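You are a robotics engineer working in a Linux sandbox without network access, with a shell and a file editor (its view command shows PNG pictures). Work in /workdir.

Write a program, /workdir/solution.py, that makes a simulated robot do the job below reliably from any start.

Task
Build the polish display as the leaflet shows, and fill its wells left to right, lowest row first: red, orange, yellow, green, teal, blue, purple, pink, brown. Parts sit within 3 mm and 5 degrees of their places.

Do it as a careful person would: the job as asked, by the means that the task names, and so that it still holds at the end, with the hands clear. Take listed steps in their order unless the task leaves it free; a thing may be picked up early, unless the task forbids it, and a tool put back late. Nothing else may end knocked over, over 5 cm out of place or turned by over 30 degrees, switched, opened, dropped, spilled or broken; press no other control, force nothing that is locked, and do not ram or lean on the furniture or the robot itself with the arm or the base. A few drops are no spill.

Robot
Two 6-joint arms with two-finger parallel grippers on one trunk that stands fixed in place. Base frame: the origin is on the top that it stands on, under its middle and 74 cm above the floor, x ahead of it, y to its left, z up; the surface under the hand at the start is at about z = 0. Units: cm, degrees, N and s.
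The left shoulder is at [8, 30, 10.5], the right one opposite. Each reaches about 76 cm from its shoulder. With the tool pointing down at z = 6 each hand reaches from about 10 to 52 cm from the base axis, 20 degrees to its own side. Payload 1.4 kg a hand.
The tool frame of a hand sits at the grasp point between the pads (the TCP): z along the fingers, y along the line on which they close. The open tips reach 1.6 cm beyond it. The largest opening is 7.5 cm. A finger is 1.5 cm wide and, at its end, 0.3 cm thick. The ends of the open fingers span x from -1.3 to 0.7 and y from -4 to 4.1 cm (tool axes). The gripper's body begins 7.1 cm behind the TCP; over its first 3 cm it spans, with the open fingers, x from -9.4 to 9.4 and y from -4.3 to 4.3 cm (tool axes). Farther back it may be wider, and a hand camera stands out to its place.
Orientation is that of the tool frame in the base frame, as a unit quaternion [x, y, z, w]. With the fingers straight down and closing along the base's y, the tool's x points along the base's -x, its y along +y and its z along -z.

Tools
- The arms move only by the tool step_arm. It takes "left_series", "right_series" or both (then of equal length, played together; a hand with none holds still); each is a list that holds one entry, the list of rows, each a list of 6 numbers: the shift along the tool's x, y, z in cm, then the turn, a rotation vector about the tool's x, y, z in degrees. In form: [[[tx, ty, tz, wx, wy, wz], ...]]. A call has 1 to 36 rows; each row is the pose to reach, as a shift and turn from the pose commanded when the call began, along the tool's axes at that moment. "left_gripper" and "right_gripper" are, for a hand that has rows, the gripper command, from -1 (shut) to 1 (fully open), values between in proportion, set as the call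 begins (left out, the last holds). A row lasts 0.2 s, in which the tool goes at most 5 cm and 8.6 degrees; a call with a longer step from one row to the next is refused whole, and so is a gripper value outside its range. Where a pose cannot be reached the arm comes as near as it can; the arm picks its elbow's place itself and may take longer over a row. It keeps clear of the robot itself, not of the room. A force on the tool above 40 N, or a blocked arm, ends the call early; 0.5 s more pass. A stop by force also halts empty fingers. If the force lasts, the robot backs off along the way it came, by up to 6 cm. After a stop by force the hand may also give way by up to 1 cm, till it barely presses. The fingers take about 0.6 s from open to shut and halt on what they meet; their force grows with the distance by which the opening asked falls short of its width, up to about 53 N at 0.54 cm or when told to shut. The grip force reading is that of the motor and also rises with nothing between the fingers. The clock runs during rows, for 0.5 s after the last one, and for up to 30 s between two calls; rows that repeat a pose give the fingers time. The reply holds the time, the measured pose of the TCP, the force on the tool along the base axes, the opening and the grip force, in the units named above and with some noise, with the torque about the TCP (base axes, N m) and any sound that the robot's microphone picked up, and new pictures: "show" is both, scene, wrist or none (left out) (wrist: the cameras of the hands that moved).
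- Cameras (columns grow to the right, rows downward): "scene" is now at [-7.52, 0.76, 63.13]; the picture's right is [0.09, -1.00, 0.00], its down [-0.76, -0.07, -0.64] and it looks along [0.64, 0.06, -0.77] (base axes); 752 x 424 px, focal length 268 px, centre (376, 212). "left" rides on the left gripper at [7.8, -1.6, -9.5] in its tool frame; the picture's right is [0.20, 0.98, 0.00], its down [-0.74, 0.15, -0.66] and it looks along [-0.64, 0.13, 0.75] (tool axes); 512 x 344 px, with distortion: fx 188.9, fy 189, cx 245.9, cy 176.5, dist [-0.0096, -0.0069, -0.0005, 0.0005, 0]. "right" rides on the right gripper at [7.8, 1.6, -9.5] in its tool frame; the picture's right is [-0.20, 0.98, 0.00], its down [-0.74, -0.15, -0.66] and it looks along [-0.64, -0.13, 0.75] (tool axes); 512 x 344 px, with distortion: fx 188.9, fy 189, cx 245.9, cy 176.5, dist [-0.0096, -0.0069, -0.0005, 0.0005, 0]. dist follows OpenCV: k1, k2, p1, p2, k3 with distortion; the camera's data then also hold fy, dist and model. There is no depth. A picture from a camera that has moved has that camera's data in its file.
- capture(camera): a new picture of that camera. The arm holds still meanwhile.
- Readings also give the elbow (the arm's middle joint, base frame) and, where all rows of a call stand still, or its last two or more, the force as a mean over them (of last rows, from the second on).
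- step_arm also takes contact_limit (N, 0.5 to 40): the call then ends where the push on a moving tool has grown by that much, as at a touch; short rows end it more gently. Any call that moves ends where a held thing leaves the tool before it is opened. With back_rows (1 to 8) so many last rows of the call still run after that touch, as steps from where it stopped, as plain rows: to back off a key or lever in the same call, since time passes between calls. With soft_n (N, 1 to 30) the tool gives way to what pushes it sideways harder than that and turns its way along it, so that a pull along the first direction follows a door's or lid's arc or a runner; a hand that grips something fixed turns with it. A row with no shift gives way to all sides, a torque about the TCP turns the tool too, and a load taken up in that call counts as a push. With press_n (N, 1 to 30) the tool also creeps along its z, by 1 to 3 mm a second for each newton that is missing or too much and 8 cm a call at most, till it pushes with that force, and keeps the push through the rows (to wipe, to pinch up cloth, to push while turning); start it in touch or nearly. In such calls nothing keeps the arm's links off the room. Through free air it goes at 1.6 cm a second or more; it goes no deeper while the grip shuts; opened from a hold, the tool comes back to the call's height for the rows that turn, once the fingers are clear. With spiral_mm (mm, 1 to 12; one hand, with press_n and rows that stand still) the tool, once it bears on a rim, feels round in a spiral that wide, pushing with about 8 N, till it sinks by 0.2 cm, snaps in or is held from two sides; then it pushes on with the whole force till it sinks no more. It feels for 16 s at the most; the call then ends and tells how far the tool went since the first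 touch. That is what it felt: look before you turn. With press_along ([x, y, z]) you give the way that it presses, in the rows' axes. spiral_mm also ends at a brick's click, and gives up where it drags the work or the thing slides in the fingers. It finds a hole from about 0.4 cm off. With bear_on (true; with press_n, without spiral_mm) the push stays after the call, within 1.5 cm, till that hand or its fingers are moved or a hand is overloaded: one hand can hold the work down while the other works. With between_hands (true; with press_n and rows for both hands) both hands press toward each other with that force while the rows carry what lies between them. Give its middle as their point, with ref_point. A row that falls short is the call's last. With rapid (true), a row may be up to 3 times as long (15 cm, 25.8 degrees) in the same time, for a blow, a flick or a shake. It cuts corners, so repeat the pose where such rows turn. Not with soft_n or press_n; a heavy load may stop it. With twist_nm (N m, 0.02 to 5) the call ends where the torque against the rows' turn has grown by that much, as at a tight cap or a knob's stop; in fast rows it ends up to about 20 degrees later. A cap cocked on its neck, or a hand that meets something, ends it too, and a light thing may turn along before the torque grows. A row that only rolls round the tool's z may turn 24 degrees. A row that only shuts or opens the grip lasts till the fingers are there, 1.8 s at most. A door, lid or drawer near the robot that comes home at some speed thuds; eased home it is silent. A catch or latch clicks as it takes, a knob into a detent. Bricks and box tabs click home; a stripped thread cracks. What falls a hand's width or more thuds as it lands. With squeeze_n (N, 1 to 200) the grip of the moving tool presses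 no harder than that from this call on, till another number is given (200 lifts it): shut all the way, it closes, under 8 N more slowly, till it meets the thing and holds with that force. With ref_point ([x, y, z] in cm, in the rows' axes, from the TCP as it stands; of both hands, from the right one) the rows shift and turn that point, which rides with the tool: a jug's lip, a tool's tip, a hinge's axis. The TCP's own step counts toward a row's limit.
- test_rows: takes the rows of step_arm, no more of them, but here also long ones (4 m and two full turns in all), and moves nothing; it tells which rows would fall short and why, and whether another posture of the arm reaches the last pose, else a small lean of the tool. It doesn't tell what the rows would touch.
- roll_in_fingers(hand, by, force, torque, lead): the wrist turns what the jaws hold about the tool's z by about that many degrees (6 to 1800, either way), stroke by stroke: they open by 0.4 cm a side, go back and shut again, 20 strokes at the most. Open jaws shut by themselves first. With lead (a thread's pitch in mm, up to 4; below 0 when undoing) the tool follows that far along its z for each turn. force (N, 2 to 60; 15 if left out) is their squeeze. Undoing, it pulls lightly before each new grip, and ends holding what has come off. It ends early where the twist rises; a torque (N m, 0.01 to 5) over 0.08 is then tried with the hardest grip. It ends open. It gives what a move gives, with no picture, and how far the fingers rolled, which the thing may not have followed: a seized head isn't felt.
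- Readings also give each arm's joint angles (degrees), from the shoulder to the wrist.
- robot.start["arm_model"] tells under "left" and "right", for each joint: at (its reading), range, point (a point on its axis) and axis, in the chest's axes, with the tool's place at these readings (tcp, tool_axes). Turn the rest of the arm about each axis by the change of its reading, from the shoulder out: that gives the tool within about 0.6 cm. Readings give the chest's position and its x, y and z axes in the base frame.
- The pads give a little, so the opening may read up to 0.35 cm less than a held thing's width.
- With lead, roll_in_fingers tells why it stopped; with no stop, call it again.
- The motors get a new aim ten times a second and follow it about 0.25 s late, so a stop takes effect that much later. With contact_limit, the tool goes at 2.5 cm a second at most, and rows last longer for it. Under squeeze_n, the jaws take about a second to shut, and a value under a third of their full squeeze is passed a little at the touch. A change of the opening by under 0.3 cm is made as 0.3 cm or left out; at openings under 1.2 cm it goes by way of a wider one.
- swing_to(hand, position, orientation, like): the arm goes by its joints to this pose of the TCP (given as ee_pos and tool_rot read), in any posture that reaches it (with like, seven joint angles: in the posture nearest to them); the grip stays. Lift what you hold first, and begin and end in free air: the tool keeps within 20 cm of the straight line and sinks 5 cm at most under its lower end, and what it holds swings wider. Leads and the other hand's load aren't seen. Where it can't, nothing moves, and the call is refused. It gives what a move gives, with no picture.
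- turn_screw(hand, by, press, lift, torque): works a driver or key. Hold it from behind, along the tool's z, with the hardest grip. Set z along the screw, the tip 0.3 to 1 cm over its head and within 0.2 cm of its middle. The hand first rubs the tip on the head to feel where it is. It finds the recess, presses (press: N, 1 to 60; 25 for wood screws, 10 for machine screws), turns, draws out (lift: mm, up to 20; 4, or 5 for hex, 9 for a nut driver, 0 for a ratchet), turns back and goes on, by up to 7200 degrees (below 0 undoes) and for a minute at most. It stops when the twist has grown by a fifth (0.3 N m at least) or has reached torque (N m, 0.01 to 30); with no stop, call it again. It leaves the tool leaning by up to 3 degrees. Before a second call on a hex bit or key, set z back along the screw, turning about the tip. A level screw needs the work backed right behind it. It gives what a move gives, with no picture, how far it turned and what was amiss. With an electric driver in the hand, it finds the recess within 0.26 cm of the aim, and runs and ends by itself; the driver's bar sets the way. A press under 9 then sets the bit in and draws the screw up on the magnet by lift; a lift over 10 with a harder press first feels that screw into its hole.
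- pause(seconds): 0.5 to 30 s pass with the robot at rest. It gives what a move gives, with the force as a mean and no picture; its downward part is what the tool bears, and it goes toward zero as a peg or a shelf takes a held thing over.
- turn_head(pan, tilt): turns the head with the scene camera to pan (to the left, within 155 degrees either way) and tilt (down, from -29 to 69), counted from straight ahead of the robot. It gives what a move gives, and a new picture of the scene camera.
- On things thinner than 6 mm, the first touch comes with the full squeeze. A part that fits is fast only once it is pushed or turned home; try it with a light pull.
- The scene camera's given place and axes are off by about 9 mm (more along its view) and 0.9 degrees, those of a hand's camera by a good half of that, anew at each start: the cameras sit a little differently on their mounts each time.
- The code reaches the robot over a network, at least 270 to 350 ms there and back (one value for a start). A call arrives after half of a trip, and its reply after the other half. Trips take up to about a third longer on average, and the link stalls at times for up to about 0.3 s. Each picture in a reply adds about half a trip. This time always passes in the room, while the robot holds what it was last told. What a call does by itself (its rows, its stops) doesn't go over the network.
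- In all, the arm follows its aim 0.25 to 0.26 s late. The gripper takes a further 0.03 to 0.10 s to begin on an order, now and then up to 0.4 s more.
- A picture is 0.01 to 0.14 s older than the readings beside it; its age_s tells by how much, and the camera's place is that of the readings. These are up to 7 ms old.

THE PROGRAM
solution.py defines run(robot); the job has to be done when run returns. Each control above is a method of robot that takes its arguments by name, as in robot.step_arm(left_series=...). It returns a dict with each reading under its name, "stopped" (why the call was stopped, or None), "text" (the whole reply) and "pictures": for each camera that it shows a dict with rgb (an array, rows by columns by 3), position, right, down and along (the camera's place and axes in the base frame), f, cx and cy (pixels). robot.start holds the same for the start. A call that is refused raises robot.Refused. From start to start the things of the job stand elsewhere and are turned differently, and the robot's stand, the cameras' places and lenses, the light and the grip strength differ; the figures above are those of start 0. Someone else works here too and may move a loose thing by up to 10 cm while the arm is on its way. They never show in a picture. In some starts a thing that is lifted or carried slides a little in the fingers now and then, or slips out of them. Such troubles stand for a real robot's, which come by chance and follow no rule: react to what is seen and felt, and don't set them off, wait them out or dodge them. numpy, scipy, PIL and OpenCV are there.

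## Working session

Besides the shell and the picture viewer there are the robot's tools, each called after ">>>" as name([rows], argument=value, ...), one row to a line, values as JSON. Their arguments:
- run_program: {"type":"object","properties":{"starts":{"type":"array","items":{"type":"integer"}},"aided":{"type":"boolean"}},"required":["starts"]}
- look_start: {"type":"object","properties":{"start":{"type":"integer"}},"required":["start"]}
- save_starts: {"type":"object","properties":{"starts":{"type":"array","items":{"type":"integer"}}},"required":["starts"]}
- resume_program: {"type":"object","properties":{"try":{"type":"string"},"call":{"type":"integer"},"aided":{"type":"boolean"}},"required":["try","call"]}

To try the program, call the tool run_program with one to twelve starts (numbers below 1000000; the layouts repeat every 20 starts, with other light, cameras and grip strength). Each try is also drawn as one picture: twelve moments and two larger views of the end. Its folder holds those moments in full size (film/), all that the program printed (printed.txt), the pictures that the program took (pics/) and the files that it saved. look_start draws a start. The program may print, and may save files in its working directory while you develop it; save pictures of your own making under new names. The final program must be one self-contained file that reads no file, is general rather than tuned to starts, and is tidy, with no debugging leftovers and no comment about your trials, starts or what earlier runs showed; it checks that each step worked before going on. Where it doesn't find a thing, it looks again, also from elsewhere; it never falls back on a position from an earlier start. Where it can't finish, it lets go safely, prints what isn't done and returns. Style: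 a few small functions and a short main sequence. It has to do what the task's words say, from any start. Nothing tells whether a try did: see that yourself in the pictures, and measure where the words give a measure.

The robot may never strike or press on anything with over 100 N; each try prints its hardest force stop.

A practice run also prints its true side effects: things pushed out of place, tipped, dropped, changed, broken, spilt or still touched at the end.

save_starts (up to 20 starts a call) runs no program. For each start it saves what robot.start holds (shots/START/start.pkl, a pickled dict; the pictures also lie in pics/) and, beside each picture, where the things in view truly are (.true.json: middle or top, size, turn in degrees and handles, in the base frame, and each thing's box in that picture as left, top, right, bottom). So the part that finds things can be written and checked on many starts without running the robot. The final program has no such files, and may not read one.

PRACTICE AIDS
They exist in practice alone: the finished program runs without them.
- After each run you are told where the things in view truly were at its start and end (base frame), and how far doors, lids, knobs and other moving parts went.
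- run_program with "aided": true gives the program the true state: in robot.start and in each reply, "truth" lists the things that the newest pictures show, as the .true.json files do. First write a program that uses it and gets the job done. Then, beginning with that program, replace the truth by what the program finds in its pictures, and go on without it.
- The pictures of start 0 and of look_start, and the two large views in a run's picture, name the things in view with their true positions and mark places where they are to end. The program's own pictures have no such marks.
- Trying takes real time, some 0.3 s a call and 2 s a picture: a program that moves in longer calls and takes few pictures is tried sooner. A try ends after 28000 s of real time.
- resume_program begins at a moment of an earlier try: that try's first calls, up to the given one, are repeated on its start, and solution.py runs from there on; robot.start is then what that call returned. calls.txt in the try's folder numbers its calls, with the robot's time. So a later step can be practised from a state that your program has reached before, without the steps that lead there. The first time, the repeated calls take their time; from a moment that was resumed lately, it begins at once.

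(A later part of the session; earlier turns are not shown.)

```bash
cd /workdir/dev/src && cat 30_vision* 40_world*
```

```text
# ---------------------------------------------------------------- pictures

# The hues, saturations and values between which a colour fades in and, where four are given, out again.
STRONG, LIT = (.3, .65), (15, 50)
TONES = {'red': ((-14, -4, 6, 24), (.5, .85), (60, 110)), 'orange': ((10, 22, 28, 35), (.5, .85), (75, 130)),
         'yellow': ((44, 48.5, 55, 70), (.45, .8), (70, 130)), 'green': ((50, 100, 130, 150), STRONG, LIT),
         'teal': ((155, 175, 192, 210), STRONG, LIT), 'blue': ((200, 218, 236, 262), STRONG, LIT),
         'purple': ((245, 268, 290, 330), STRONG, LIT), 'pink': ((-45, -30, -16, 22), (.1, .33), (70, 165)),
         'brown': ((5, 16, 27, 37), STRONG, (15, 40, 95, 130)), 'gold': ((37, 43, 48, 54), (.4, .8), (30, 80)),
         'rose': ((-40, -26, -6, 24), (.15, .4), LIT)}


def ramp(value, middle, width):
    return np.clip((value - middle) / width + .5, 0, 1)


def sample(image, pixels):
    """The image's values at an array of pixels; outside it, those at its border."""
    flat = pixels.reshape(-1, 2).astype(np.float32)
    rows = np.resize(flat, (len(flat) // 1024 + 1, 1024, 2))
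    values = cv2.remap(image, rows, None, cv2.INTER_LINEAR, borderMode=cv2.BORDER_REPLICATE).reshape(-1, *image.shape[2:])
    return values[:len(flat)].reshape(pixels.shape[:-1] + image.shape[2:])


class Picture:
    def __init__(self, data, camera, robot):
        self.camera, self.solids = camera, robot @ camera.pose()
        self.focal, self.centre = np.array([data['f'], data.get('fy', data['f'])]), np.array([data['cx'], data['cy']])
        self.distortion = np.array(data.get('dist', np.zeros(5)), float)
        rgb = data['rgb'].astype(np.float32)
        self.size = np.array(rgb.shape[1::-1])
        plain = rgb[(rgb.min(2) > .72 * rgb.max(2)) & (rgb.min(2) > 60)]
        cast = np.median(plain / plain.mean(1, keepdims=True), 0) if len(plain) > 500 else 1
        self.rgb = (rgb / cast * 200 / np.percentile(rgb.mean(2), 97)).astype(np.float32)
        self.glare = .93 * 255 * 200 / np.percentile(rgb.mean(2), 97)
        self.hsv = cv2.cvtColor(self.rgb, cv2.COLOR_RGB2HSV)

    def robot(self):
        """The solids of the arms as they stood for this picture."""
        return self.solids @ inv(self.camera.pose())

    def project(self, points):
        """The pixels of points in the camera's frame."""
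        x, y = np.moveaxis(points[..., :2] / np.maximum(points[..., 2:], .5), -1, 0)
        k1, k2, p1, p2, k3 = self.distortion
        r = np.minimum(x * x + y * y, 3.5)
        scale = 1 + r * (k1 + r * (k2 + r * k3))
        bent = x * scale + 2 * p1 * x * y + p2 * (r + 2 * x * x), y * scale + p1 * (r + 2 * y * y) + 2 * p2 * x * y
        return np.stack(bent, -1) * self.focal + self.centre

    def rays(self, pixels):
        flat = cv2.undistortPoints(((pixels - self.centre) / self.focal).reshape(-1, 1, 2), np.eye(3), self.distortion)
        return np.c_[flat[:, 0], np.ones(len(flat))]

    def contains(self, points, border=3):
        pixels = self.project(points)
        return (pixels > border).all(-1) & (pixels < self.size - 1 - border).all(-1) & (points[..., 2] > 2)

    @lru_cache(60)
    def tone(self, name):
        """How much each pixel has of a tone, from 0 to about 1."""
        if name == 'white':
            return self.rgb.min(2) / 160
        if name == 'black':
            return 1 - self.rgb[..., 1] / 130
        hue, saturation, value = np.moveaxis(self.hsv, 2, 0)
        first = TONES[name][0][0]
        amount = np.prod([np.interp(channel, knots, (0, 1, 1, 0)[:len(knots)])
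                          for channel, knots in zip(((hue - first) % 360 + first, saturation, value), TONES[name])], axis=0)
        # Glossy faces mirror their surroundings and lose their hue, but most stay more vivid than those.
        vivid = ramp(saturation, .65, .6) * ramp(value, 45, 40) * (name not in ('pink', 'rose'))
        amount = amount + .4 * (1 - amount) * vivid
        if name == 'gold':
            amount = np.maximum(amount, ramp(self.rgb[..., 1], self.glare, 30))
        return amount.astype(np.float32)

    @lru_cache(30)
    def slopes(self, name, blur):
        """The gradient of a tone, or with no name of the colours, scaled so that a step of 1 gives about 1."""
        image = cv2.GaussianBlur(self.tone(name) if name else self.rgb / 200, (0, 0), blur)
        return [cv2.Sobel(image, -1, *d) * np.float32(np.hypot(blur, .8) * .31) for d in ((1, 0), (0, 1))]

    def slope(self, name, blur, pixels, normals):
        du, dv = (sample(image, pixels) for image in self.slopes(name, blur))
        return du * normals[..., 0] + dv * normals[..., 1] if name else du * normals[..., :1] + dv * normals[..., 1:]


def hidden(eye, points, solids):
    """Which points lie in or behind convex solids, given by their planes."""
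    at_eye = solids[..., :3] @ eye + solids[..., 3]
    rate = (solids[..., :3] @ (points - eye).T).astype(np.float32)
    with np.errstate(divide='ignore', invalid='ignore'):
        crossing = -at_eye[..., None].astype(np.float32) / rate
    enter = np.where(rate < 0, crossing, 0).max(1)
    leave = np.where(rate >= 0, crossing, 1).min(1)
    return ((np.maximum(enter, 0) < np.minimum(leave, 1))).any(0)


def grown(solids, margin):
    return solids - (0, 0, 0, margin)


def seen_edges(shape, eye):
    """The edge points of a shape that show from the eye: place, direction, way toward more of the tone, tone index,
    and how surely they show. A glossy face seen at a grazing angle may or may not keep its tone, so both its edges count."""
    e = shape.edges
    place, along, face1, face2, radius, is_rim = e[:, :3], e[:, 3:6], e[:, 6:9], e[:, 9:12], e[:, 12:13], e[:, 14] > 0
    view = unit(eye - place)
    facing = np.array([(face * view).sum(1) for face in (face1, face2)])
    (least, most), mirrors, unclear = np.sort(facing, 0), .12 * (e[:, 15] > 0), .4 * (e[:, 15] > 0)
    out = unit(np.cross(along, view))
    out *= np.sign((out * (face1 + face2)).sum(1))[:, None]
    out[is_rim] = face2[is_rim]
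    place = place + radius * out
    shows = np.where(is_rim, facing[0] > .15, (least < 0) & (most > mirrors) | (least < unclear) & (most > unclear))
    shows &= np.abs((along * view).sum(1)) < .97
    shows[shows] = ~hidden(eye, place[shows] + .03 * out[shows], grown(shape.planes, -.05 - .2 * (shape is BOTTLE)))
    return np.c_[place, along, -out, e[:, 13], np.where(is_rim | (least < mirrors) & (most > unclear), 1, .3)][shows]


SWELL = .04


class EdgeFit:
    """Fits the pose of a shape before a camera to one picture, from a guess and its covariance."""

    def __init__(self, picture, edges, tones, guess, covariance):
        self.picture, self.tones, self.guess, self.covariance = picture, tones, guess, covariance
        pixels = picture.project(apply(guess, edges[:, :3]))
        self.edges = edges[np.unique(np.c_[pixels // 2.5, edges[:, 6:9].round()], axis=0, return_index=True)[1]]

    def lay(self, step):
        """The edges' pixels, their normals and the pixels' derivatives by a further step."""
        T, project, places = self.guess @ to_pose(step), self.picture.project, self.edges[:, :3]
        points = apply(T, places)
        pixels = project(points)
        by_shift = np.stack([(project(points + .01 * d) - pixels) * 100 for d in T[:3, :3].T], -1)
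        along, inward = (np.einsum('nij,nj->ni', by_shift, self.edges[:, k:k + 3]) for k in (3, 6))
        normals = unit(along[:, ::-1] * (1, -1))
        normals *= np.sign((normals * inward).sum(1))[:, None]
        return pixels, normals, np.concatenate([by_shift, np.cross(places[:, None], by_shift)], -1)

    def tone_slope(self, blur, pixels, normals):
        slope = np.zeros(pixels.shape[:-1], np.float32)
        for index, tone in enumerate(self.tones):
            these = self.edges[:, 9] == index
            if these.any():
                slope[these] = self.picture.slope(tone, blur, pixels[these], normals[these, None])
        return slope

    def offsets(self, pixels, normals, reach):
        """How far along each normal the picture's edge lies, and how clear it is (0 to 1)."""
        d = np.arange(-reach - 1, reach + 1.1, .5)
        line = pixels[:, None] + d[:, None] * normals[:, None]
        slope = self.tone_slope(.7, line, normals)
        strength = slope if self.tones[0] in ('white', 'black') else norm(self.picture.slope(None, .7, line, normals[:, None]), axis=-1)
        before, peak, after = strength[:, :-4], strength[:, 2:-2], strength[:, 4:]
        is_peak = (peak >= strength[:, 1:-3]) & (peak > strength[:, 3:-1])
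        clear = np.minimum(slope[:, 2:-2], peak * 2) * is_peak
        pick = np.arange(len(pixels)), (clear * np.exp(-.5 * (d[2:-2] / reach) ** 2)).argmax(1)
        fine = .5 * (before - after)[pick] / np.minimum((before - 2 * peak + after)[pick], -1e-6)
        return d[2:-2][pick[1]] + np.clip(fine, -.5, .5), ramp(clear[pick], .11, .14)

    def settle(self, step):
        """From a first step: the share of the edges found, and the fit's information matrix and vector."""
        prior, trust = inv(self.covariance + np.eye(6) * 1e-12), self.edges[:, 10] ** 2
        # Blur and gloss make a thing look a little larger or smaller than it is.
        swell = np.hypot(.25, SWELL * self.picture.focal[0] / norm(apply(self.guess, self.edges[:, :3].mean(0))))
        for reach in (3.5, 2.5, 2, 1.5):
            pixels, normals, derivative = self.lay(step)
            offset, clear = self.offsets(pixels, normals, reach)
            rows = np.einsum('ni,nij->nj', normals, derivative)
            target, common = offset + rows @ step, 0
            for _ in range(3):
                weight = clear * trust / (1 + ((target - rows @ step - common) / (.4 * reach)) ** 2) ** 2 / .6 ** 2
                total, pull = weight.sum() + 8 / swell ** 2, weight @ rows
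                information = rows.T @ (rows * weight[:, None]) - np.outer(pull, pull) / total
                vector = rows.T @ (weight * target) - pull * (weight @ target) / total
                step = np.linalg.solve(information + prior, vector)
                common = weight @ (target - rows @ step) / total
        found = (clear > .2) & (np.abs(target - rows @ step - common) < 1)
        share = found.sum() / np.maximum(found, self.edges[:, 10]).sum() - .3 * step @ prior @ step / len(found)
        # Neighbouring points err alike, so many of them tell little more than a few dozen.
        worth = 1 / (1 + len(found) / 40)
        return share, information * worth, vector * worth

    def best(self):
        return max((self.settle(step) for step in likely_steps([self], self.covariance)), key=lambda fit: fit[0])


def likely_steps(fits, covariance):
    """The few steps of a frame that best suit all its fits, found by drawing from its covariance and closing in."""
    root = np.linalg.cholesky(covariance + np.eye(6) * 1e-12)
    layouts = [(fit, pixels, normals, derivative @ root) for fit in fits for pixels, normals, derivative in [fit.lay(np.zeros(6))]]
    doubt = max(np.sqrt((moves ** 2).sum((1, 2)).mean()) for *_, moves in layouts)
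    if doubt < 1.2:
        return [np.zeros(6)]
    draws = RANDOM.normal(size=(int(min(2500, 150 * doubt)), 6)) * 1.2
    for blur in (3, 2, 1.2)[int(doubt < 5):]:
        clear = sum(np.tanh(5 * fit.tone_slope(blur, pixels[:, None] + np.swapaxes(moves @ draws.T, 1, 2), normals)).sum(0)
                    for fit, pixels, normals, moves in layouts)
        best = draws[np.argsort(.3 * (draws ** 2).sum(1) - clear)[:25]]
        draws = np.vstack([best, best[RANDOM.integers(25, size=500)] + RANDOM.normal(size=(500, 6)) * min(.5, .8 * blur / doubt)])
    return [root @ draw for draw in best[[0, 2, 8]]]


# ---------------------------------------------------------------- the estimate of where everything is

NOWHERE = shift(z=-500)


class Filter:
    """One Kalman filter over the errors of all frames."""

    def __init__(self):
        self.covariance, self.blocks = np.zeros((0, 0)), []

    def add(self, owner, deviations):
        n, m = len(self.covariance), len(deviations)
        self.covariance = np.pad(self.covariance, (0, m))
        self.covariance[n:, n:] = np.diag(deviations ** 2)
        self.blocks.append((owner, slice(n, n + m)))
        return slice(n, n + m)

    def truncate(self, count):
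        """Forgets all but the first blocks."""
        del self.blocks[count:]
        size = self.blocks[-1][1].stop
        self.covariance = self.covariance[:size, :size]

    def save(self):
        return self.covariance.copy(), [dict(vars(owner)) for owner, _ in self.blocks]

    def restore(self, saved):
        self.covariance = saved[0].copy()
        for (owner, _), state in zip(self.blocks, saved[1]):
            vars(owner).update(state)

    def fade(self, block, keep, deviations):
        """Keeps a share of what is known about a block and adds new doubt."""
        keep = np.ones(len(deviations)) * keep
        self.covariance[block] *= keep[:, None]
        self.covariance[:, block] *= keep
        self.covariance[block, block] += np.diag(deviations ** 2)

    def relation(self, frame, base):
        """The pose of a frame in a base, its derivative by the errors, and its covariance."""
        T = frame.pose()
        derivative = adjoint(inv(T)) @ (frame.twists() - base.twists())
        return inv(base.pose()) @ T, derivative, derivative @ self.covariance @ derivative.T

    def correct(self, derivative, information, vector):
        cross = self.covariance @ derivative.T
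        gain = cross @ inv(np.eye(6) + information @ derivative @ cross)
        self.covariance -= gain @ information @ cross.T
        self.covariance = (self.covariance + self.covariance.T) / 2
        for owner, block in self.blocks:
            owner.nudge((gain @ vector)[block])

    def tie(self, frame, base, wanted, covariance):
        """Takes it as measured that a frame has the wanted pose in a base."""
        T, derivative, _ = self.relation(frame, base)
        information = inv(covariance)
        self.correct(derivative, information, information @ to_step(inv(T) @ wanted))


class Known:
    """A frame whose pose in the robot's base frame is not in doubt."""

    def __init__(self, filter):
        self.filter, self.place = filter, np.eye(4)

    def pose(self):
        return self.place

    def twists(self):
        return np.zeros((6, len(self.filter.covariance)))


class Frame:
    """An uncertain pose that rides on a parent."""

    def __init__(self, parent, local, deviations):
        self.filter, self.parent, self.local = parent.filter, parent, local
        self.block = self.filter.add(self, deviations)

    def pose(self):
        return self.parent.pose() @ self.local

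    def twists(self):
        twists = self.parent.twists()
        twists[:, self.block] += adjoint(self.pose())
        return twists

    def nudge(self, step):
        self.local = self.local @ to_pose(step)

    def doubt(self, deviations, axes=None):
        """The covariance of deviations along the axes of another pose."""
        lever = np.eye(6) if axes is None else adjoint(inv(self.pose()) @ axes)
        return lever @ np.diag(deviations ** 2) @ lever.T

    def loosen(self, deviations, axes=None):
        self.filter.covariance[self.block, self.block] += self.doubt(deviations, axes)

    def reset(self, parent, local, deviations):
        self.parent, self.local = parent, local
        self.filter.fade(self.block, 0, deviations)

    def attach(self, parent):
        """Lets the frame ride on another parent from where it is."""
        self.local, derivative, _ = self.filter.relation(self, parent)
        self.parent, covariance = parent, self.filter.covariance
        covariance[self.block] = derivative @ covariance
        covariance[:, self.block] = covariance @ derivative.T


class Thing(Frame):
    """A part. It lies on the ground, rides on the arm that holds it, or sits on its seat on the foot.
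    One that is lost stays an obstacle at the place where it was last seen."""

    def __init__(self, ground, name, kind, tones):
        super().__init__(ground, NOWHERE, spread(0, 0))
        self.name, self.kind, self.shape, self.tones = name, kind, kind.shape, tones
        self.found, self.seat, self.misses, self.handled, self.hint = False, None, 0, False, None

    def solids(self):
        return self.shape.planes @ inv(self.pose())

    def middle(self):
        return apply(self.pose(), self.shape.middle)

    def lowest(self):
        return apply(self.pose(), self.shape.balls[:, :3])[:, 2].min()


class Hand:
    """The true pose of a tool: its reading, with each joint off by an offset, a sag under weight and some play."""
    OFFSET = np.array([.7, .7, .9, 2., 2.2, 2.5])
    SAG = np.array([0, .03, .15, .2, .55, 1.])
    PLAY = np.array([.09, .05, .07, .1, .12, .18])
    MASSES = ((1, (0, 0, 13), 1.2), (2, (13, 0, 0), 1.), (3, (2, 0, -4), .4), (4, (0, 0, 0), .4), (6, (-3, 0, -9), .8))

    def __init__(self, ground, side):
        self.filter, self.side = ground.filter, side
        self.stand = Frame(ground, shift(6, side * SHOULDER_Y), spread(.15, .2))
        self.errors = np.r_[np.zeros(6), self.SAG, np.zeros(6)]
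        self.block = self.filter.add(self, np.r_[self.OFFSET, self.SAG * .6, self.PLAY])
        self.joints = None

    def take(self, reading):
        """Takes a new reading of the tool's pose; the play is drawn anew in the joints that have moved."""
        joints = solve_joints(reading, self.side)
        if self.joints is not None:
            self.shake(np.exp(-np.abs(joints - self.joints) / 2.5))
        self.reading, self.joints, self.mix = reading, joints, self.mixing(joints)

    def shake(self, keep, size=1):
        """Keeps a share of the play in each joint and draws the rest anew, in a multiple of its usual size."""
        keep = np.r_[np.ones(12), keep]
        self.errors = self.errors * keep
        self.filter.fade(self.block, keep, np.r_[np.zeros(12), self.PLAY * size] * np.sqrt(1 - keep ** 2))

    def mixing(self, joints):
        """The matrix that turns the errors into degrees at each joint."""
        frames, torques = chain(joints, self.side), np.zeros(6)
        for link, point, mass in self.MASSES:
            place = apply(frames[link], point)
            for j in range(min(link + 1, 6)):
                (x, y, _), axis = place - frames[j][:3, 3], frames[j][:3, :3] @ AXES[j]
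                torques[j] += .098 * mass * (x * axis[1] - y * axis[0])
        return np.hstack([np.eye(6), np.diag(torques), np.eye(6)])

    def misplacement(self):
        return self.stand.pose() @ shift(-6, -self.side * SHOULDER_Y)

    def true_joints(self):
        return self.joints + self.mix @ self.errors

    def frames(self, joints=None):
        """The frames of the links and the tool, as they are or at other true joint angles."""
        return self.misplacement() @ np.array(chain(self.true_joints() if joints is None else joints, self.side))

    def pose(self):
        return self.frames()[6]

    def twists(self):
        frames = self.frames()[:6]
        axes = np.einsum('nij,nj->ni', frames[:, :3, :3], AXES)
        twists = self.stand.twists()
        twists[:, self.block] = np.c_[np.cross(frames[:, :3, 3], axes), axes].T @ self.mix * DEG
        return twists

    def nudge(self, step):
        self.errors = self.errors + step

    def solve(self, tools):
        """The true joint angles of true poses of the tool."""
        return solve_joints(inv(self.misplacement()) @ tools, self.side)

    def joint_room(self, joints):
        """Degrees left to the nearest joint limit, or to where the wrist comes over the shoulder and the arm would flip."""
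        joints = joints - self.errors[:6]
        upper, fore, hand = np.moveaxis(np.cumsum(joints[..., 1:4], -1), -1, 0) * DEG
        out = UPPER_ARM * np.sin(upper) + FOREARM * np.cos(fore) - WRIST * np.sin(hand)
        return np.minimum(np.minimum(joints - JOINT_LOW, JOINT_HIGH - joints).min(-1), 3 * (out - 4))

    def readings_at(self, joints):
        """The poses that the motors read at a series of true joint angles."""
        return chain(np.array([q - self.mixing(q) @ self.errors for q in joints]), self.side)[6]
```

```bash
cd /workdir/dev/src && cat 50_robot* 60_plan*
```

```text
# ---------------------------------------------------------------- the robot and what it sees

UNCHARTED = {PANELS: box((24, 60), (-70, 80), (0, 21)), BOTTLES: box((17, 60), (-70, 80), (0, 6))}  # where unfound ones may stand
SEEN = .45  # the share of a thing's edges that must be found
# The sudden moves that a thing may make: in the fingers, and on the table for the foot and for a loose thing.
SLIDES = spread((.3, .15, .3), (1, 3, 1)), spread((.9, .03, .9), (.5, 10, .5))
PUSHES = {False: [spread((.7, .7, .02), (0, 0, 2.5))], True: [spread(.5, (2, 2, 4)), spread((1.8, 1.8, .1), (0, 0, 10))]}


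def moved_edges(edges, T):
    return np.c_[apply(T, edges[:, :3]), edges[:, 3:6] @ T[:3, :3].T, edges[:, 6:9] @ T[:3, :3].T, edges[:, 9:]]


class Trouble(Exception):
    """A step that didn't work."""


class Arm(Hand):
    def __init__(self, world, name, side):
        super().__init__(world.ground, side)
        self.world, self.name, self.held, self.grip = world, name, None, None
        self.mount = Frame(self, CAMERA_MOUNT[side], spread(.38, .4))
        self.camera = Frame(self.mount, np.eye(4), spread(0, 0))
        self.read(world.robot.start)
        self.command, self.free_moves, self.pressing, self.aligned = self.reading, 1, False, False

    def read(self, reply):
        self.take(pose(Rotation.from_quat(reply[self.name + '_tool_rot']).as_matrix(), reply[self.name + '_ee_pos']))
        self.opening = reply[self.name + '_width']
        if self.held and self.opening < self.grip['width'] - .55:
            self.held.reset(self.world.ground, NOWHERE, spread(0, 0))
            self.world.lose(self.release())

    def bodies(self, frames, opening):
        return hand_bodies(frames[6], opening, self.side) + [(body, frames[k]) for k, body in LINK_BODIES.items()]

    def solids(self, joints=None, opening=None):
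        return np.vstack([body.planes @ inv(T) for body, T in self.bodies(self.frames(joints), opening or self.opening)])

    def hold(self, thing, grip):
        """Notes that the pads have shut on a thing."""
        thing.attach(self)
        self.held, self.grip, thing.handled = thing, grip, True
        self.align(spread((.05, .4, .05), (4, .7, 4) if grip['flat'] else 2.5))

    def align(self, deviations):
        """Notes that the held thing may have moved by so much, but lies midway between the pads and lined up with them."""
        self.held.loosen(deviations, self.pose())
        self.filter.tie(self, self.held, self.grip['pose'], np.diag(spread((9, .05, 9), (.5, 90, .5) if self.grip['flat'] else 90) ** 2))

    def release(self):
        thing, self.held = self.held, None
        if thing.parent is self:
            thing.attach(self.world.ground)
        return thing

    def step(self, readings, pressing, options):
        """One call of step_arm through poses as the motors read them; tells whether it got through."""
        rows, held = [(to_step(inv(self.command) @ T) / spread(1, 1)).tolist() for T in readings], self.held
        reply = self.world.take(self.world.robot.step_arm(**{self.name + '_series': [rows]}, **options))
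        through = not reply['stopped'] and gap(readings[-1], self.reading)[0] < 1.5
        if pressing or self.pressing:
            # An arm that presses on something bends by more than its motors tell.
            self.shake(np.zeros(6), 4 if pressing else 1)
        moved, self.command, self.pressing = readings[-1] is not self.command, readings[-1], pressing
        if not through:
            self.command, self.free_moves = self.reading, 0
        elif moved and not pressing:
            # The tool comes to rest a little off its command, and differently each time.
            self.free_moves += 1
            miss = to_step(inv(self.command) @ self.reading)
            self.command = self.command @ to_pose(miss * max(.2, 1 / self.free_moves, 1 - .2 / max(norm(miss[:3]), .2)))
        if held and not self.held:
            raise Trouble(f'the {held.name} slipped out of the fingers')
        return through

    def play(self, joints, pressing=False, **options):
        """Takes the arm through true joint angles; tells whether it got through."""
        keys = [self.command, *self.readings_at(joints)]
        readings = [T for pair in zip(keys, keys[1:]) for T in between(*pair, 4.5, 8)]
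        return all(self.step(readings[first:first + 36], pressing, options) for first in range(0, len(readings), 36))

    def follow(self, tools, **options):
        """Takes the tool through true poses."""
        return self.play(self.solve(np.array(tools)), **options)

    def move(self, tool, **options):
        """Takes the tool straight to a true pose."""
        return self.follow(between(self.pose(), tool), **options)

    def gripper(self, opening):
        return {self.name + '_gripper': float(np.clip(2 * opening / FULL_OPENING - 1, -1, 1))}

    def set_opening(self, opening):
        self.step([self.command] * 2, self.pressing, self.gripper(opening))


class World:
    def __init__(self, robot):
        self.robot, self.filter, self.things, self.surveying, self.stale = robot, Filter(), [], False, True
        self.ground, self.neck = Known(self.filter), Known(self.filter)
        self.furniture = [planes(corners(POLE))]
        self.head = Frame(self.neck, np.eye(4), spread((.5, .5, .8), .6))
        self.left, self.right = self.arms = Arm(self, 'left', 1), Arm(self, 'right', -1)
        self.take(robot.start)

    def add(self, name, kind, *tones):
        self.things.append(Thing(self.ground, name, kind, tones))
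        return self.things[-1]

    def found(self):
        return [thing for thing in self.things if thing.found]

    def lose(self, thing):
        thing.found, thing.hint, self.stale = False, thing.middle() if thing.middle()[2] > -9 else None, True

    def take(self, reply):
        """Takes in the readings and pictures of a reply."""
        self.pictures = {}
        for arm in self.arms:
            if arm.name + '_ee_pos' in reply:
                arm.read(reply)
        for arm in self.arms:
            if arm.name in reply['pictures']:
                arm.camera.reset(arm.mount, np.eye(4), spread(.02, .07))
                own = grown(np.delete(arm.solids(), CAMERA_SOLIDS, 0), .1)
                solids = np.vstack([own, grown(self.other(arm).solids(), .4)])
                self.pictures[arm] = arm.lens = Picture(reply['pictures'][arm.name], arm.camera, solids)
        if 'scene' in reply['pictures']:
            data = reply['pictures']['scene']
            self.neck.place = pose(Rotation.from_matrix(np.c_[data['right'], data['down'], data['along']]).as_matrix(), data['position'])
            self.pictures[self.head] = Picture(data, self.head, grown(np.vstack([arm.solids() for arm in self.arms]), 1))
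        return reply

    def other(self, arm):
        return self.right if arm is self.left else self.left

    def solids(self, without=(), floor=TRAY_TOP):
        """The table, the furniture and the things that no hand holds."""
        skip = (*without, *(arm.held for arm in self.arms))
        table = planes(corners(box(400, 400, (-30, floor))))
        walls = [planes(corners(wall) + self.foot.middle()) for wall in WALLS if self.foot.found]
        unfound = {thing.kind for thing in self.things if not thing.found and self.surveying and self.foot.found}
        zones = [planes(corners(zone)) for kind, zone in UNCHARTED.items() if kind in unfound]
        return np.vstack([[table] + walls + zones + self.furniture] + [thing.solids() for thing in self.things if thing not in skip])

    def fit(self, picture, frame, edges, tones, least=SEEN):
        """Finds edges that ride on a frame in the picture and corrects the estimate; gives the share found."""
        if len(edges) < 15:
            return 0
        guess, derivative, covariance = self.filter.relation(frame, picture.camera)
        share, information, vector = EdgeFit(picture, edges, tones, guess, covariance).best()
        if share > least:
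            # However many edges there are, shading leaves a bias of some tenths of a pixel, and more where many are missing.
            middle = edges[:, :3].mean(0)
            bias = norm(apply(guess, middle)) * (.2 + 2.5 * max(0, .8 - share)) / picture.focal[0]
            lever = adjoint(shift(*middle))
            floor = lever @ np.diag(spread(bias, bias / norm(edges[:, :3].std(0)) / DEG) ** 2) @ lever.T
            soften = inv(np.eye(6) + information @ floor)
            self.filter.correct(derivative, soften @ information, soften @ vector)
        return share

    def edges_in_view(self, picture, thing):
        T, camera = thing.pose(), picture.camera.pose()
        edges = seen_edges(thing.shape, apply(inv(T), camera[:3, 3]))
        edges = edges[picture.contains(apply(inv(camera) @ T, edges[:, :3]))]
        others = [grown(other.solids(), .1 if other.parent is self.ground else -.05) for other in self.found() if other is not thing]
        return edges[~hidden(camera[:3, 3], apply(T, edges[:, :3]), np.vstack(others + [picture.robot()]))] if len(edges) else edges

    def views(self, things):
        """Each thing's edges in each of the newest pictures, those that show most clearly first."""
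        views = [(picture, thing, self.edges_in_view(picture, thing)) for picture in self.pictures.values() for thing in things]
        return sorted((view for view in views if len(view[2]) >= 15), key=lambda view: -len(view[2]) * (.2 if view[1] is self.foot else 1))

    def match(self, things):
        """Fits things to the newest pictures; gives the share of their edges that were found, and how many should show."""
        views = self.views(things)
        count = sum(len(edges) for _, _, edges in views)
        return sum(self.fit(picture, thing, edges, thing.tones) * len(edges) for picture, thing, edges in views) / (count + 8), count

    def clashes(self, thing):
        """Whether a thing is taken to be where another of its kind is."""
        points = apply(thing.pose(), thing.shape.balls[:, :3])
        alike = [other for other in self.found() if other.kind is thing.kind and other is not thing]
        return any((distances(points, other.solids()).min(0) < .3).mean() > .2 for other in alike)

    def track(self, thing, riders=(), good=.7):
        """Like match(), for a thing that may have been pushed aside, with what rides on it, or have slid in the fingers."""
        before = self.filter.save()
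        (share, count), best = self.match([thing, *riders]), self.filter.save()
        needed = max(share + .1, .4 + .6 * share, .5)
        axes, jumps = (thing.parent.pose(), SLIDES) if thing.parent in self.arms else (shift(*thing.middle()), PUSHES[thing.kind.loose])
        for jump in jumps:
            self.filter.restore(before)
            if share >= good or count < 30:
                break
            fits = [EdgeFit(picture, moved_edges(edges, inv(thing.pose()) @ part.pose()), part.tones, inv(picture.camera.pose()) @ thing.pose(), None)
                    for picture, part, edges in self.views([thing, *riders])]
            for step in likely_steps(fits, thing.doubt(jump, axes))[:2] if fits else ():
                self.filter.restore(before)
                thing.loosen(np.minimum(jump, spread(.3, 3)), axes)
                thing.nudge(step)
                moved = self.match([thing, *riders])
                if moved[0] > needed and not self.clashes(thing):
                    (share, count), best, needed = moved, self.filter.save(), moved[0]
        self.filter.restore(best)
        return share, count

    def observe(self, target=None, good=.7):
        """Fits the display, a target and its neighbours to the newest pictures, or with no target all things."""
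        if self.foot.found:
            self.track(self.foot, [part for part in self.display()[1:] if part is not target], .55)
        for thing in self.found():
            is_near = not target or target.parent is self.ground and norm(thing.middle() - target.middle()) < 15
            if is_near and thing.kind.loose and thing.seat is None and thing is not target:
                share, count = self.track(thing, good=.5)
                if share < .2 and count > 60 and thing.parent is self.ground:
                    self.lose(thing)
        return target and self.track(target, good=good)

    def look(self, arms, target=None, good=.7):
        """Takes pictures with the hands' cameras, once the arms have come to rest, and observes."""
        self.take(self.robot.step_arm(**{arm.name + '_series': [[[0.] * 6] * 2] for arm in arms}, show='wrist'))
        return self.observe(target, good)

    def display(self):
        """The foot and the parts on it, but for the bottles."""
        return [self.foot] + [thing for thing in self.things if thing.seat is not None and thing.kind is not BOTTLES]

    def calibrate(self, arm):
        """Finds how the hand's camera sits, from the open fingers in its newest picture."""
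        return self.fit(self.pictures[arm], arm, finger_edges(arm.opening), ('black',), .8)


# ---------------------------------------------------------------- planning

REST = {side: np.array([20. * side, -25, -15, -35, 0, 0]) for side in (1, -1)}


def distances(points, solids):
    """How far points lie outside solids, at least; solids are (..., 6, 4) and points (..., n, 3)."""
    return (points @ np.swapaxes(solids[..., :3], -1, -2) + solids[..., None, :, 3]).max(-1)


def clearance(bodies, solids, enough=3.):
    """For bodies, each with an array of poses, the room left to the solids at each pose."""
    room = np.full(len(bodies[0][1]), float(enough))
    for body, poses in bodies:
        points, radii = body.balls[:, :3], body.balls[:, 3]
        middle = points.mean(0)
        rough = distances(poses[:, :3] @ np.r_[middle, 1], solids) - (norm(points - middle, axis=1) + radii).max()
        solid, at = np.nonzero(rough < np.minimum(room, enough))
        for i in range(0, len(at), 500):
            near = (solids[solid[i:i + 500]] @ poses[at[i:i + 500]]).astype(np.float32)
            fine = (near @ np.c_[points, np.ones(len(points))].T.astype(np.float32)).max(1) - radii
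            np.minimum.at(room, at[i:i + 500], fine.min(1))
    return room


def room_at(arm, joints, solids, opening, load=None, enough=3.):
    """The room that an arm has at a series of joint angles, to solids and to itself; load is a shape and its pose in the hand."""
    frames = arm.frames(joints)
    bodies = arm.bodies(frames, opening) + ([(load[0], frames[6] @ load[1])] if load else [])
    room = clearance(bodies[:4] + bodies[5:], solids, enough)
    for k in (0, 1):
        ends = [(body, inv(frames[k]) @ T) for body, T in bodies[:4] + bodies[7:]]
        room = np.minimum(room, 3 * (clearance(ends, LINK_BODIES[k].planes, 1 + enough / 3) - 1))
    return room


def surroundings(arm, floor=TRAY_TOP):
    """All that an arm must keep clear of as things stand."""
    other = arm.world.other(arm)
    return np.vstack([arm.world.solids(floor=floor), other.solids()] + ([other.held.solids()] if other.held else []))


def obstacles(arm, without=(), floor=TRAY_TOP):
    """All that an arm must keep clear of once the other has made way."""
    return np.vstack([arm.world.solids(without, floor), arm.world.other(arm).solids(REST[-arm.side], FULL_OPENING)])


def load_of(arm):
    return arm.held and (arm.held.shape, arm.held.local)


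def sweep(arm, start, goal, cm):
    """Joint angles from start to goal, in steps in which no part of the hand goes much farther than cm."""
    tools = arm.frames(np.linspace(start, goal, 7))[6]
    tips = apply(tools, [(0, 0, 8), (9, 0, -10), (-9, 0, -10), (0, 10, 0)])
    return np.linspace(start, goal, int(6 * norm(np.diff(tips, axis=0), axis=-1).max() / cm) + 2)


def find_route(arm, goal, opening, margin):
    """Joint angles between which the arm can go straight, from where it is to the goal; None if none are found."""
    start, solids, load = arm.true_joints(), surroundings(arm), load_of(arm)
    ends = np.array([start, goal])
    end_room, end_places = room_at(arm, ends, solids, opening, load), arm.frames(ends)[6][:, :3, 3]

    def is_free(a, b):
        joints = sweep(arm, a, b, 1.6)
        away = norm(arm.frames(joints)[6][:, None, :3, 3] - end_places, axis=-1)
        need = np.minimum(margin, (end_room - .25 + .12 * away).min(1))
        return arm.joint_room(joints).min() >= min(0, arm.joint_room(start)) and all(
            (room_at(arm, joints[k::3], solids, opening, load, margin) >= need[k::3]).all() for k in range(min(3, len(joints))))

    def shorten(route):
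        last = next(k for k in range(len(route) - 1, 0, -1) if k == 1 or is_free(route[0], route[k]))
        return [route[0]] + (shorten(route[last:]) if last < len(route) - 1 else [route[-1]])

    if end_room[1] < -.2:
        return None
    if is_free(start, goal):
        return [start, goal]
    trees = [[start]], [[goal]]
    for attempt in range(600):
        own, other = trees[attempt % 2], trees[1 - attempt % 2]
        branch = own[RANDOM.integers(len(own))]
        tool = arm.frames(branch[-1])[6]
        if attempt % 6 < 4:
            stride = RANDOM.choice((.2, .5, 1))
            step = RANDOM.normal(size=6) * spread(0, 12) - (0, 0, 2, 0, 0, 0)
            via = arm.solve(shift(*RANDOM.normal((-2, 0, 6), 4) * stride) @ tool @ to_pose(step * stride))
        else:
            via = branch[-1] + RANDOM.uniform(0, .6) * (other[0][0] - branch[-1]) + RANDOM.normal((0, -8, -12, 0, 0, 0), 12)
        if arm.joint_room(via) > 2 and is_free(branch[-1], via):
            own.append(branch + [via])
            for partner in sorted(other, key=lambda b: norm(b[-1] - via))[:2]:
                if is_free(via, partner[-1]):
                    return shorten((own[-1] + partner[::-1])[::-1 if attempt % 2 else 1])
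    return None


def make_way(arm, solids):
    """Sends an idle arm to its rest if it is near solids."""
    if not arm.held and room_at(arm, arm.true_joints()[None], solids, arm.opening, enough=4)[0] < 3.9:
        travel(arm, REST[arm.side])


def try_route(arm, goal, opening=None):
    """Takes the arm through free air to true joint angles; tells whether it got there."""
    widest = max(arm.opening, opening or 0)
    route = find_route(arm, goal, widest, 2.5) or find_route(arm, goal, widest, 1.2) or []
    for a, b in zip(route, route[1:]):
        share = np.linspace(0, 1, len(sweep(arm, a, b, 3.)) + int(np.abs(b - a).max() / 10) + 1)[1:, None]
        if not arm.play(a + (b - a) * (share + share * share * (3 - 2 * share)) / 2, **arm.gripper(opening) if opening else {}):
            return False
    return bool(route)


def travel(arm, goal, opening=None):
    """Takes the arm to true joint angles, if need be after sending the other arm to its rest."""
    other = arm.world.other(arm)
    if arm.joint_room(goal) < 0:
        raise Trouble(f'out of reach for the {arm.name} arm')
    if not (try_route(arm, goal, opening) or (other.held or try_route(other, REST[other.side])) and try_route(arm, goal, opening)):
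        raise Trouble(f'no free way for the {arm.name} arm')


def view_doubt(arm, joints, targets, solids, point):
    """How unsure one picture from these joint angles would leave things near a point; targets are shapes with their poses."""
    camera, lens = arm.frames(joints)[6] @ CAMERA_MOUNT[arm.side], arm.lens
    solids = np.vstack([solids, grown(np.delete(arm.solids(joints), CAMERA_SOLIDS, 0), .6)])
    doubt = 0
    for shape, T in targets:
        edges = seen_edges(shape, apply(inv(T), camera[:3, 3]))[::2]
        edges = edges[lens.contains(apply(inv(camera) @ T, edges[:, :3]), 20)]
        others = [other.planes @ inv(U) for other, U in targets if U is not T]
        edges = edges[~hidden(camera[:3, 3], apply(T, edges[:, :3]), np.vstack([solids] + [grown(o, -.05) for o in others]))]
        _, normals, derivative = EdgeFit(lens, edges, (), inv(camera) @ T, None).lay(np.zeros(6))
        rows = np.einsum('ni,nij->nj', normals, derivative) @ adjoint(shift(*apply(inv(T), point)))
        doubt += np.diag(inv(rows.T @ rows + np.diag(spread(.5, 3) ** -2.))) @ (1, 1, 1, 20, 20, 20)
    return doubt


def viewpoints(arm, point, near, far, n=4000):
    """Random joint angles at which the hand's camera has a point in the part of its picture that the hand leaves free."""
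    way = unit(RANDOM.normal(size=(n, 3)))
    way[:, 2] = -np.abs(way[:, 2])
    right = unit(np.cross(Z, way) + RANDOM.normal(size=(n, 3)) * .4)
    down = unit(np.cross(way, right))
    cameras = shift(*(point - way * RANDOM.uniform(near, far, (n, 1))).T)
    cameras[:, :3, :3] = np.stack([np.cross(down, way), down, way], -1)
    cameras = cameras @ turn(Y, RANDOM.uniform(-25, 25, n)) @ turn(X, RANDOM.uniform(-32, -15, n))
    joints = arm.solve(cameras @ inv(CAMERA_MOUNT[arm.side]))
    return joints[arm.joint_room(joints) > 4]


def find_view(arm, targets, point, solids):
    """The joint angles from which the hand's camera best sees shapes at their poses, near a point; None if there are none."""
    joints = np.vstack([arm.true_joints(), viewpoints(arm, point, 15, 45)])
    blocking = np.vstack([solids] + [shape.planes @ inv(T) for shape, T in targets])
    joints = joints[room_at(arm, joints, blocking, arm.opening, enough=3.) > 2.9][:60]
    return min(joints, default=None, key=lambda q: view_doubt(arm, q, targets, solids, point) * (1 + norm(q - arm.true_joints()) / 300))
```

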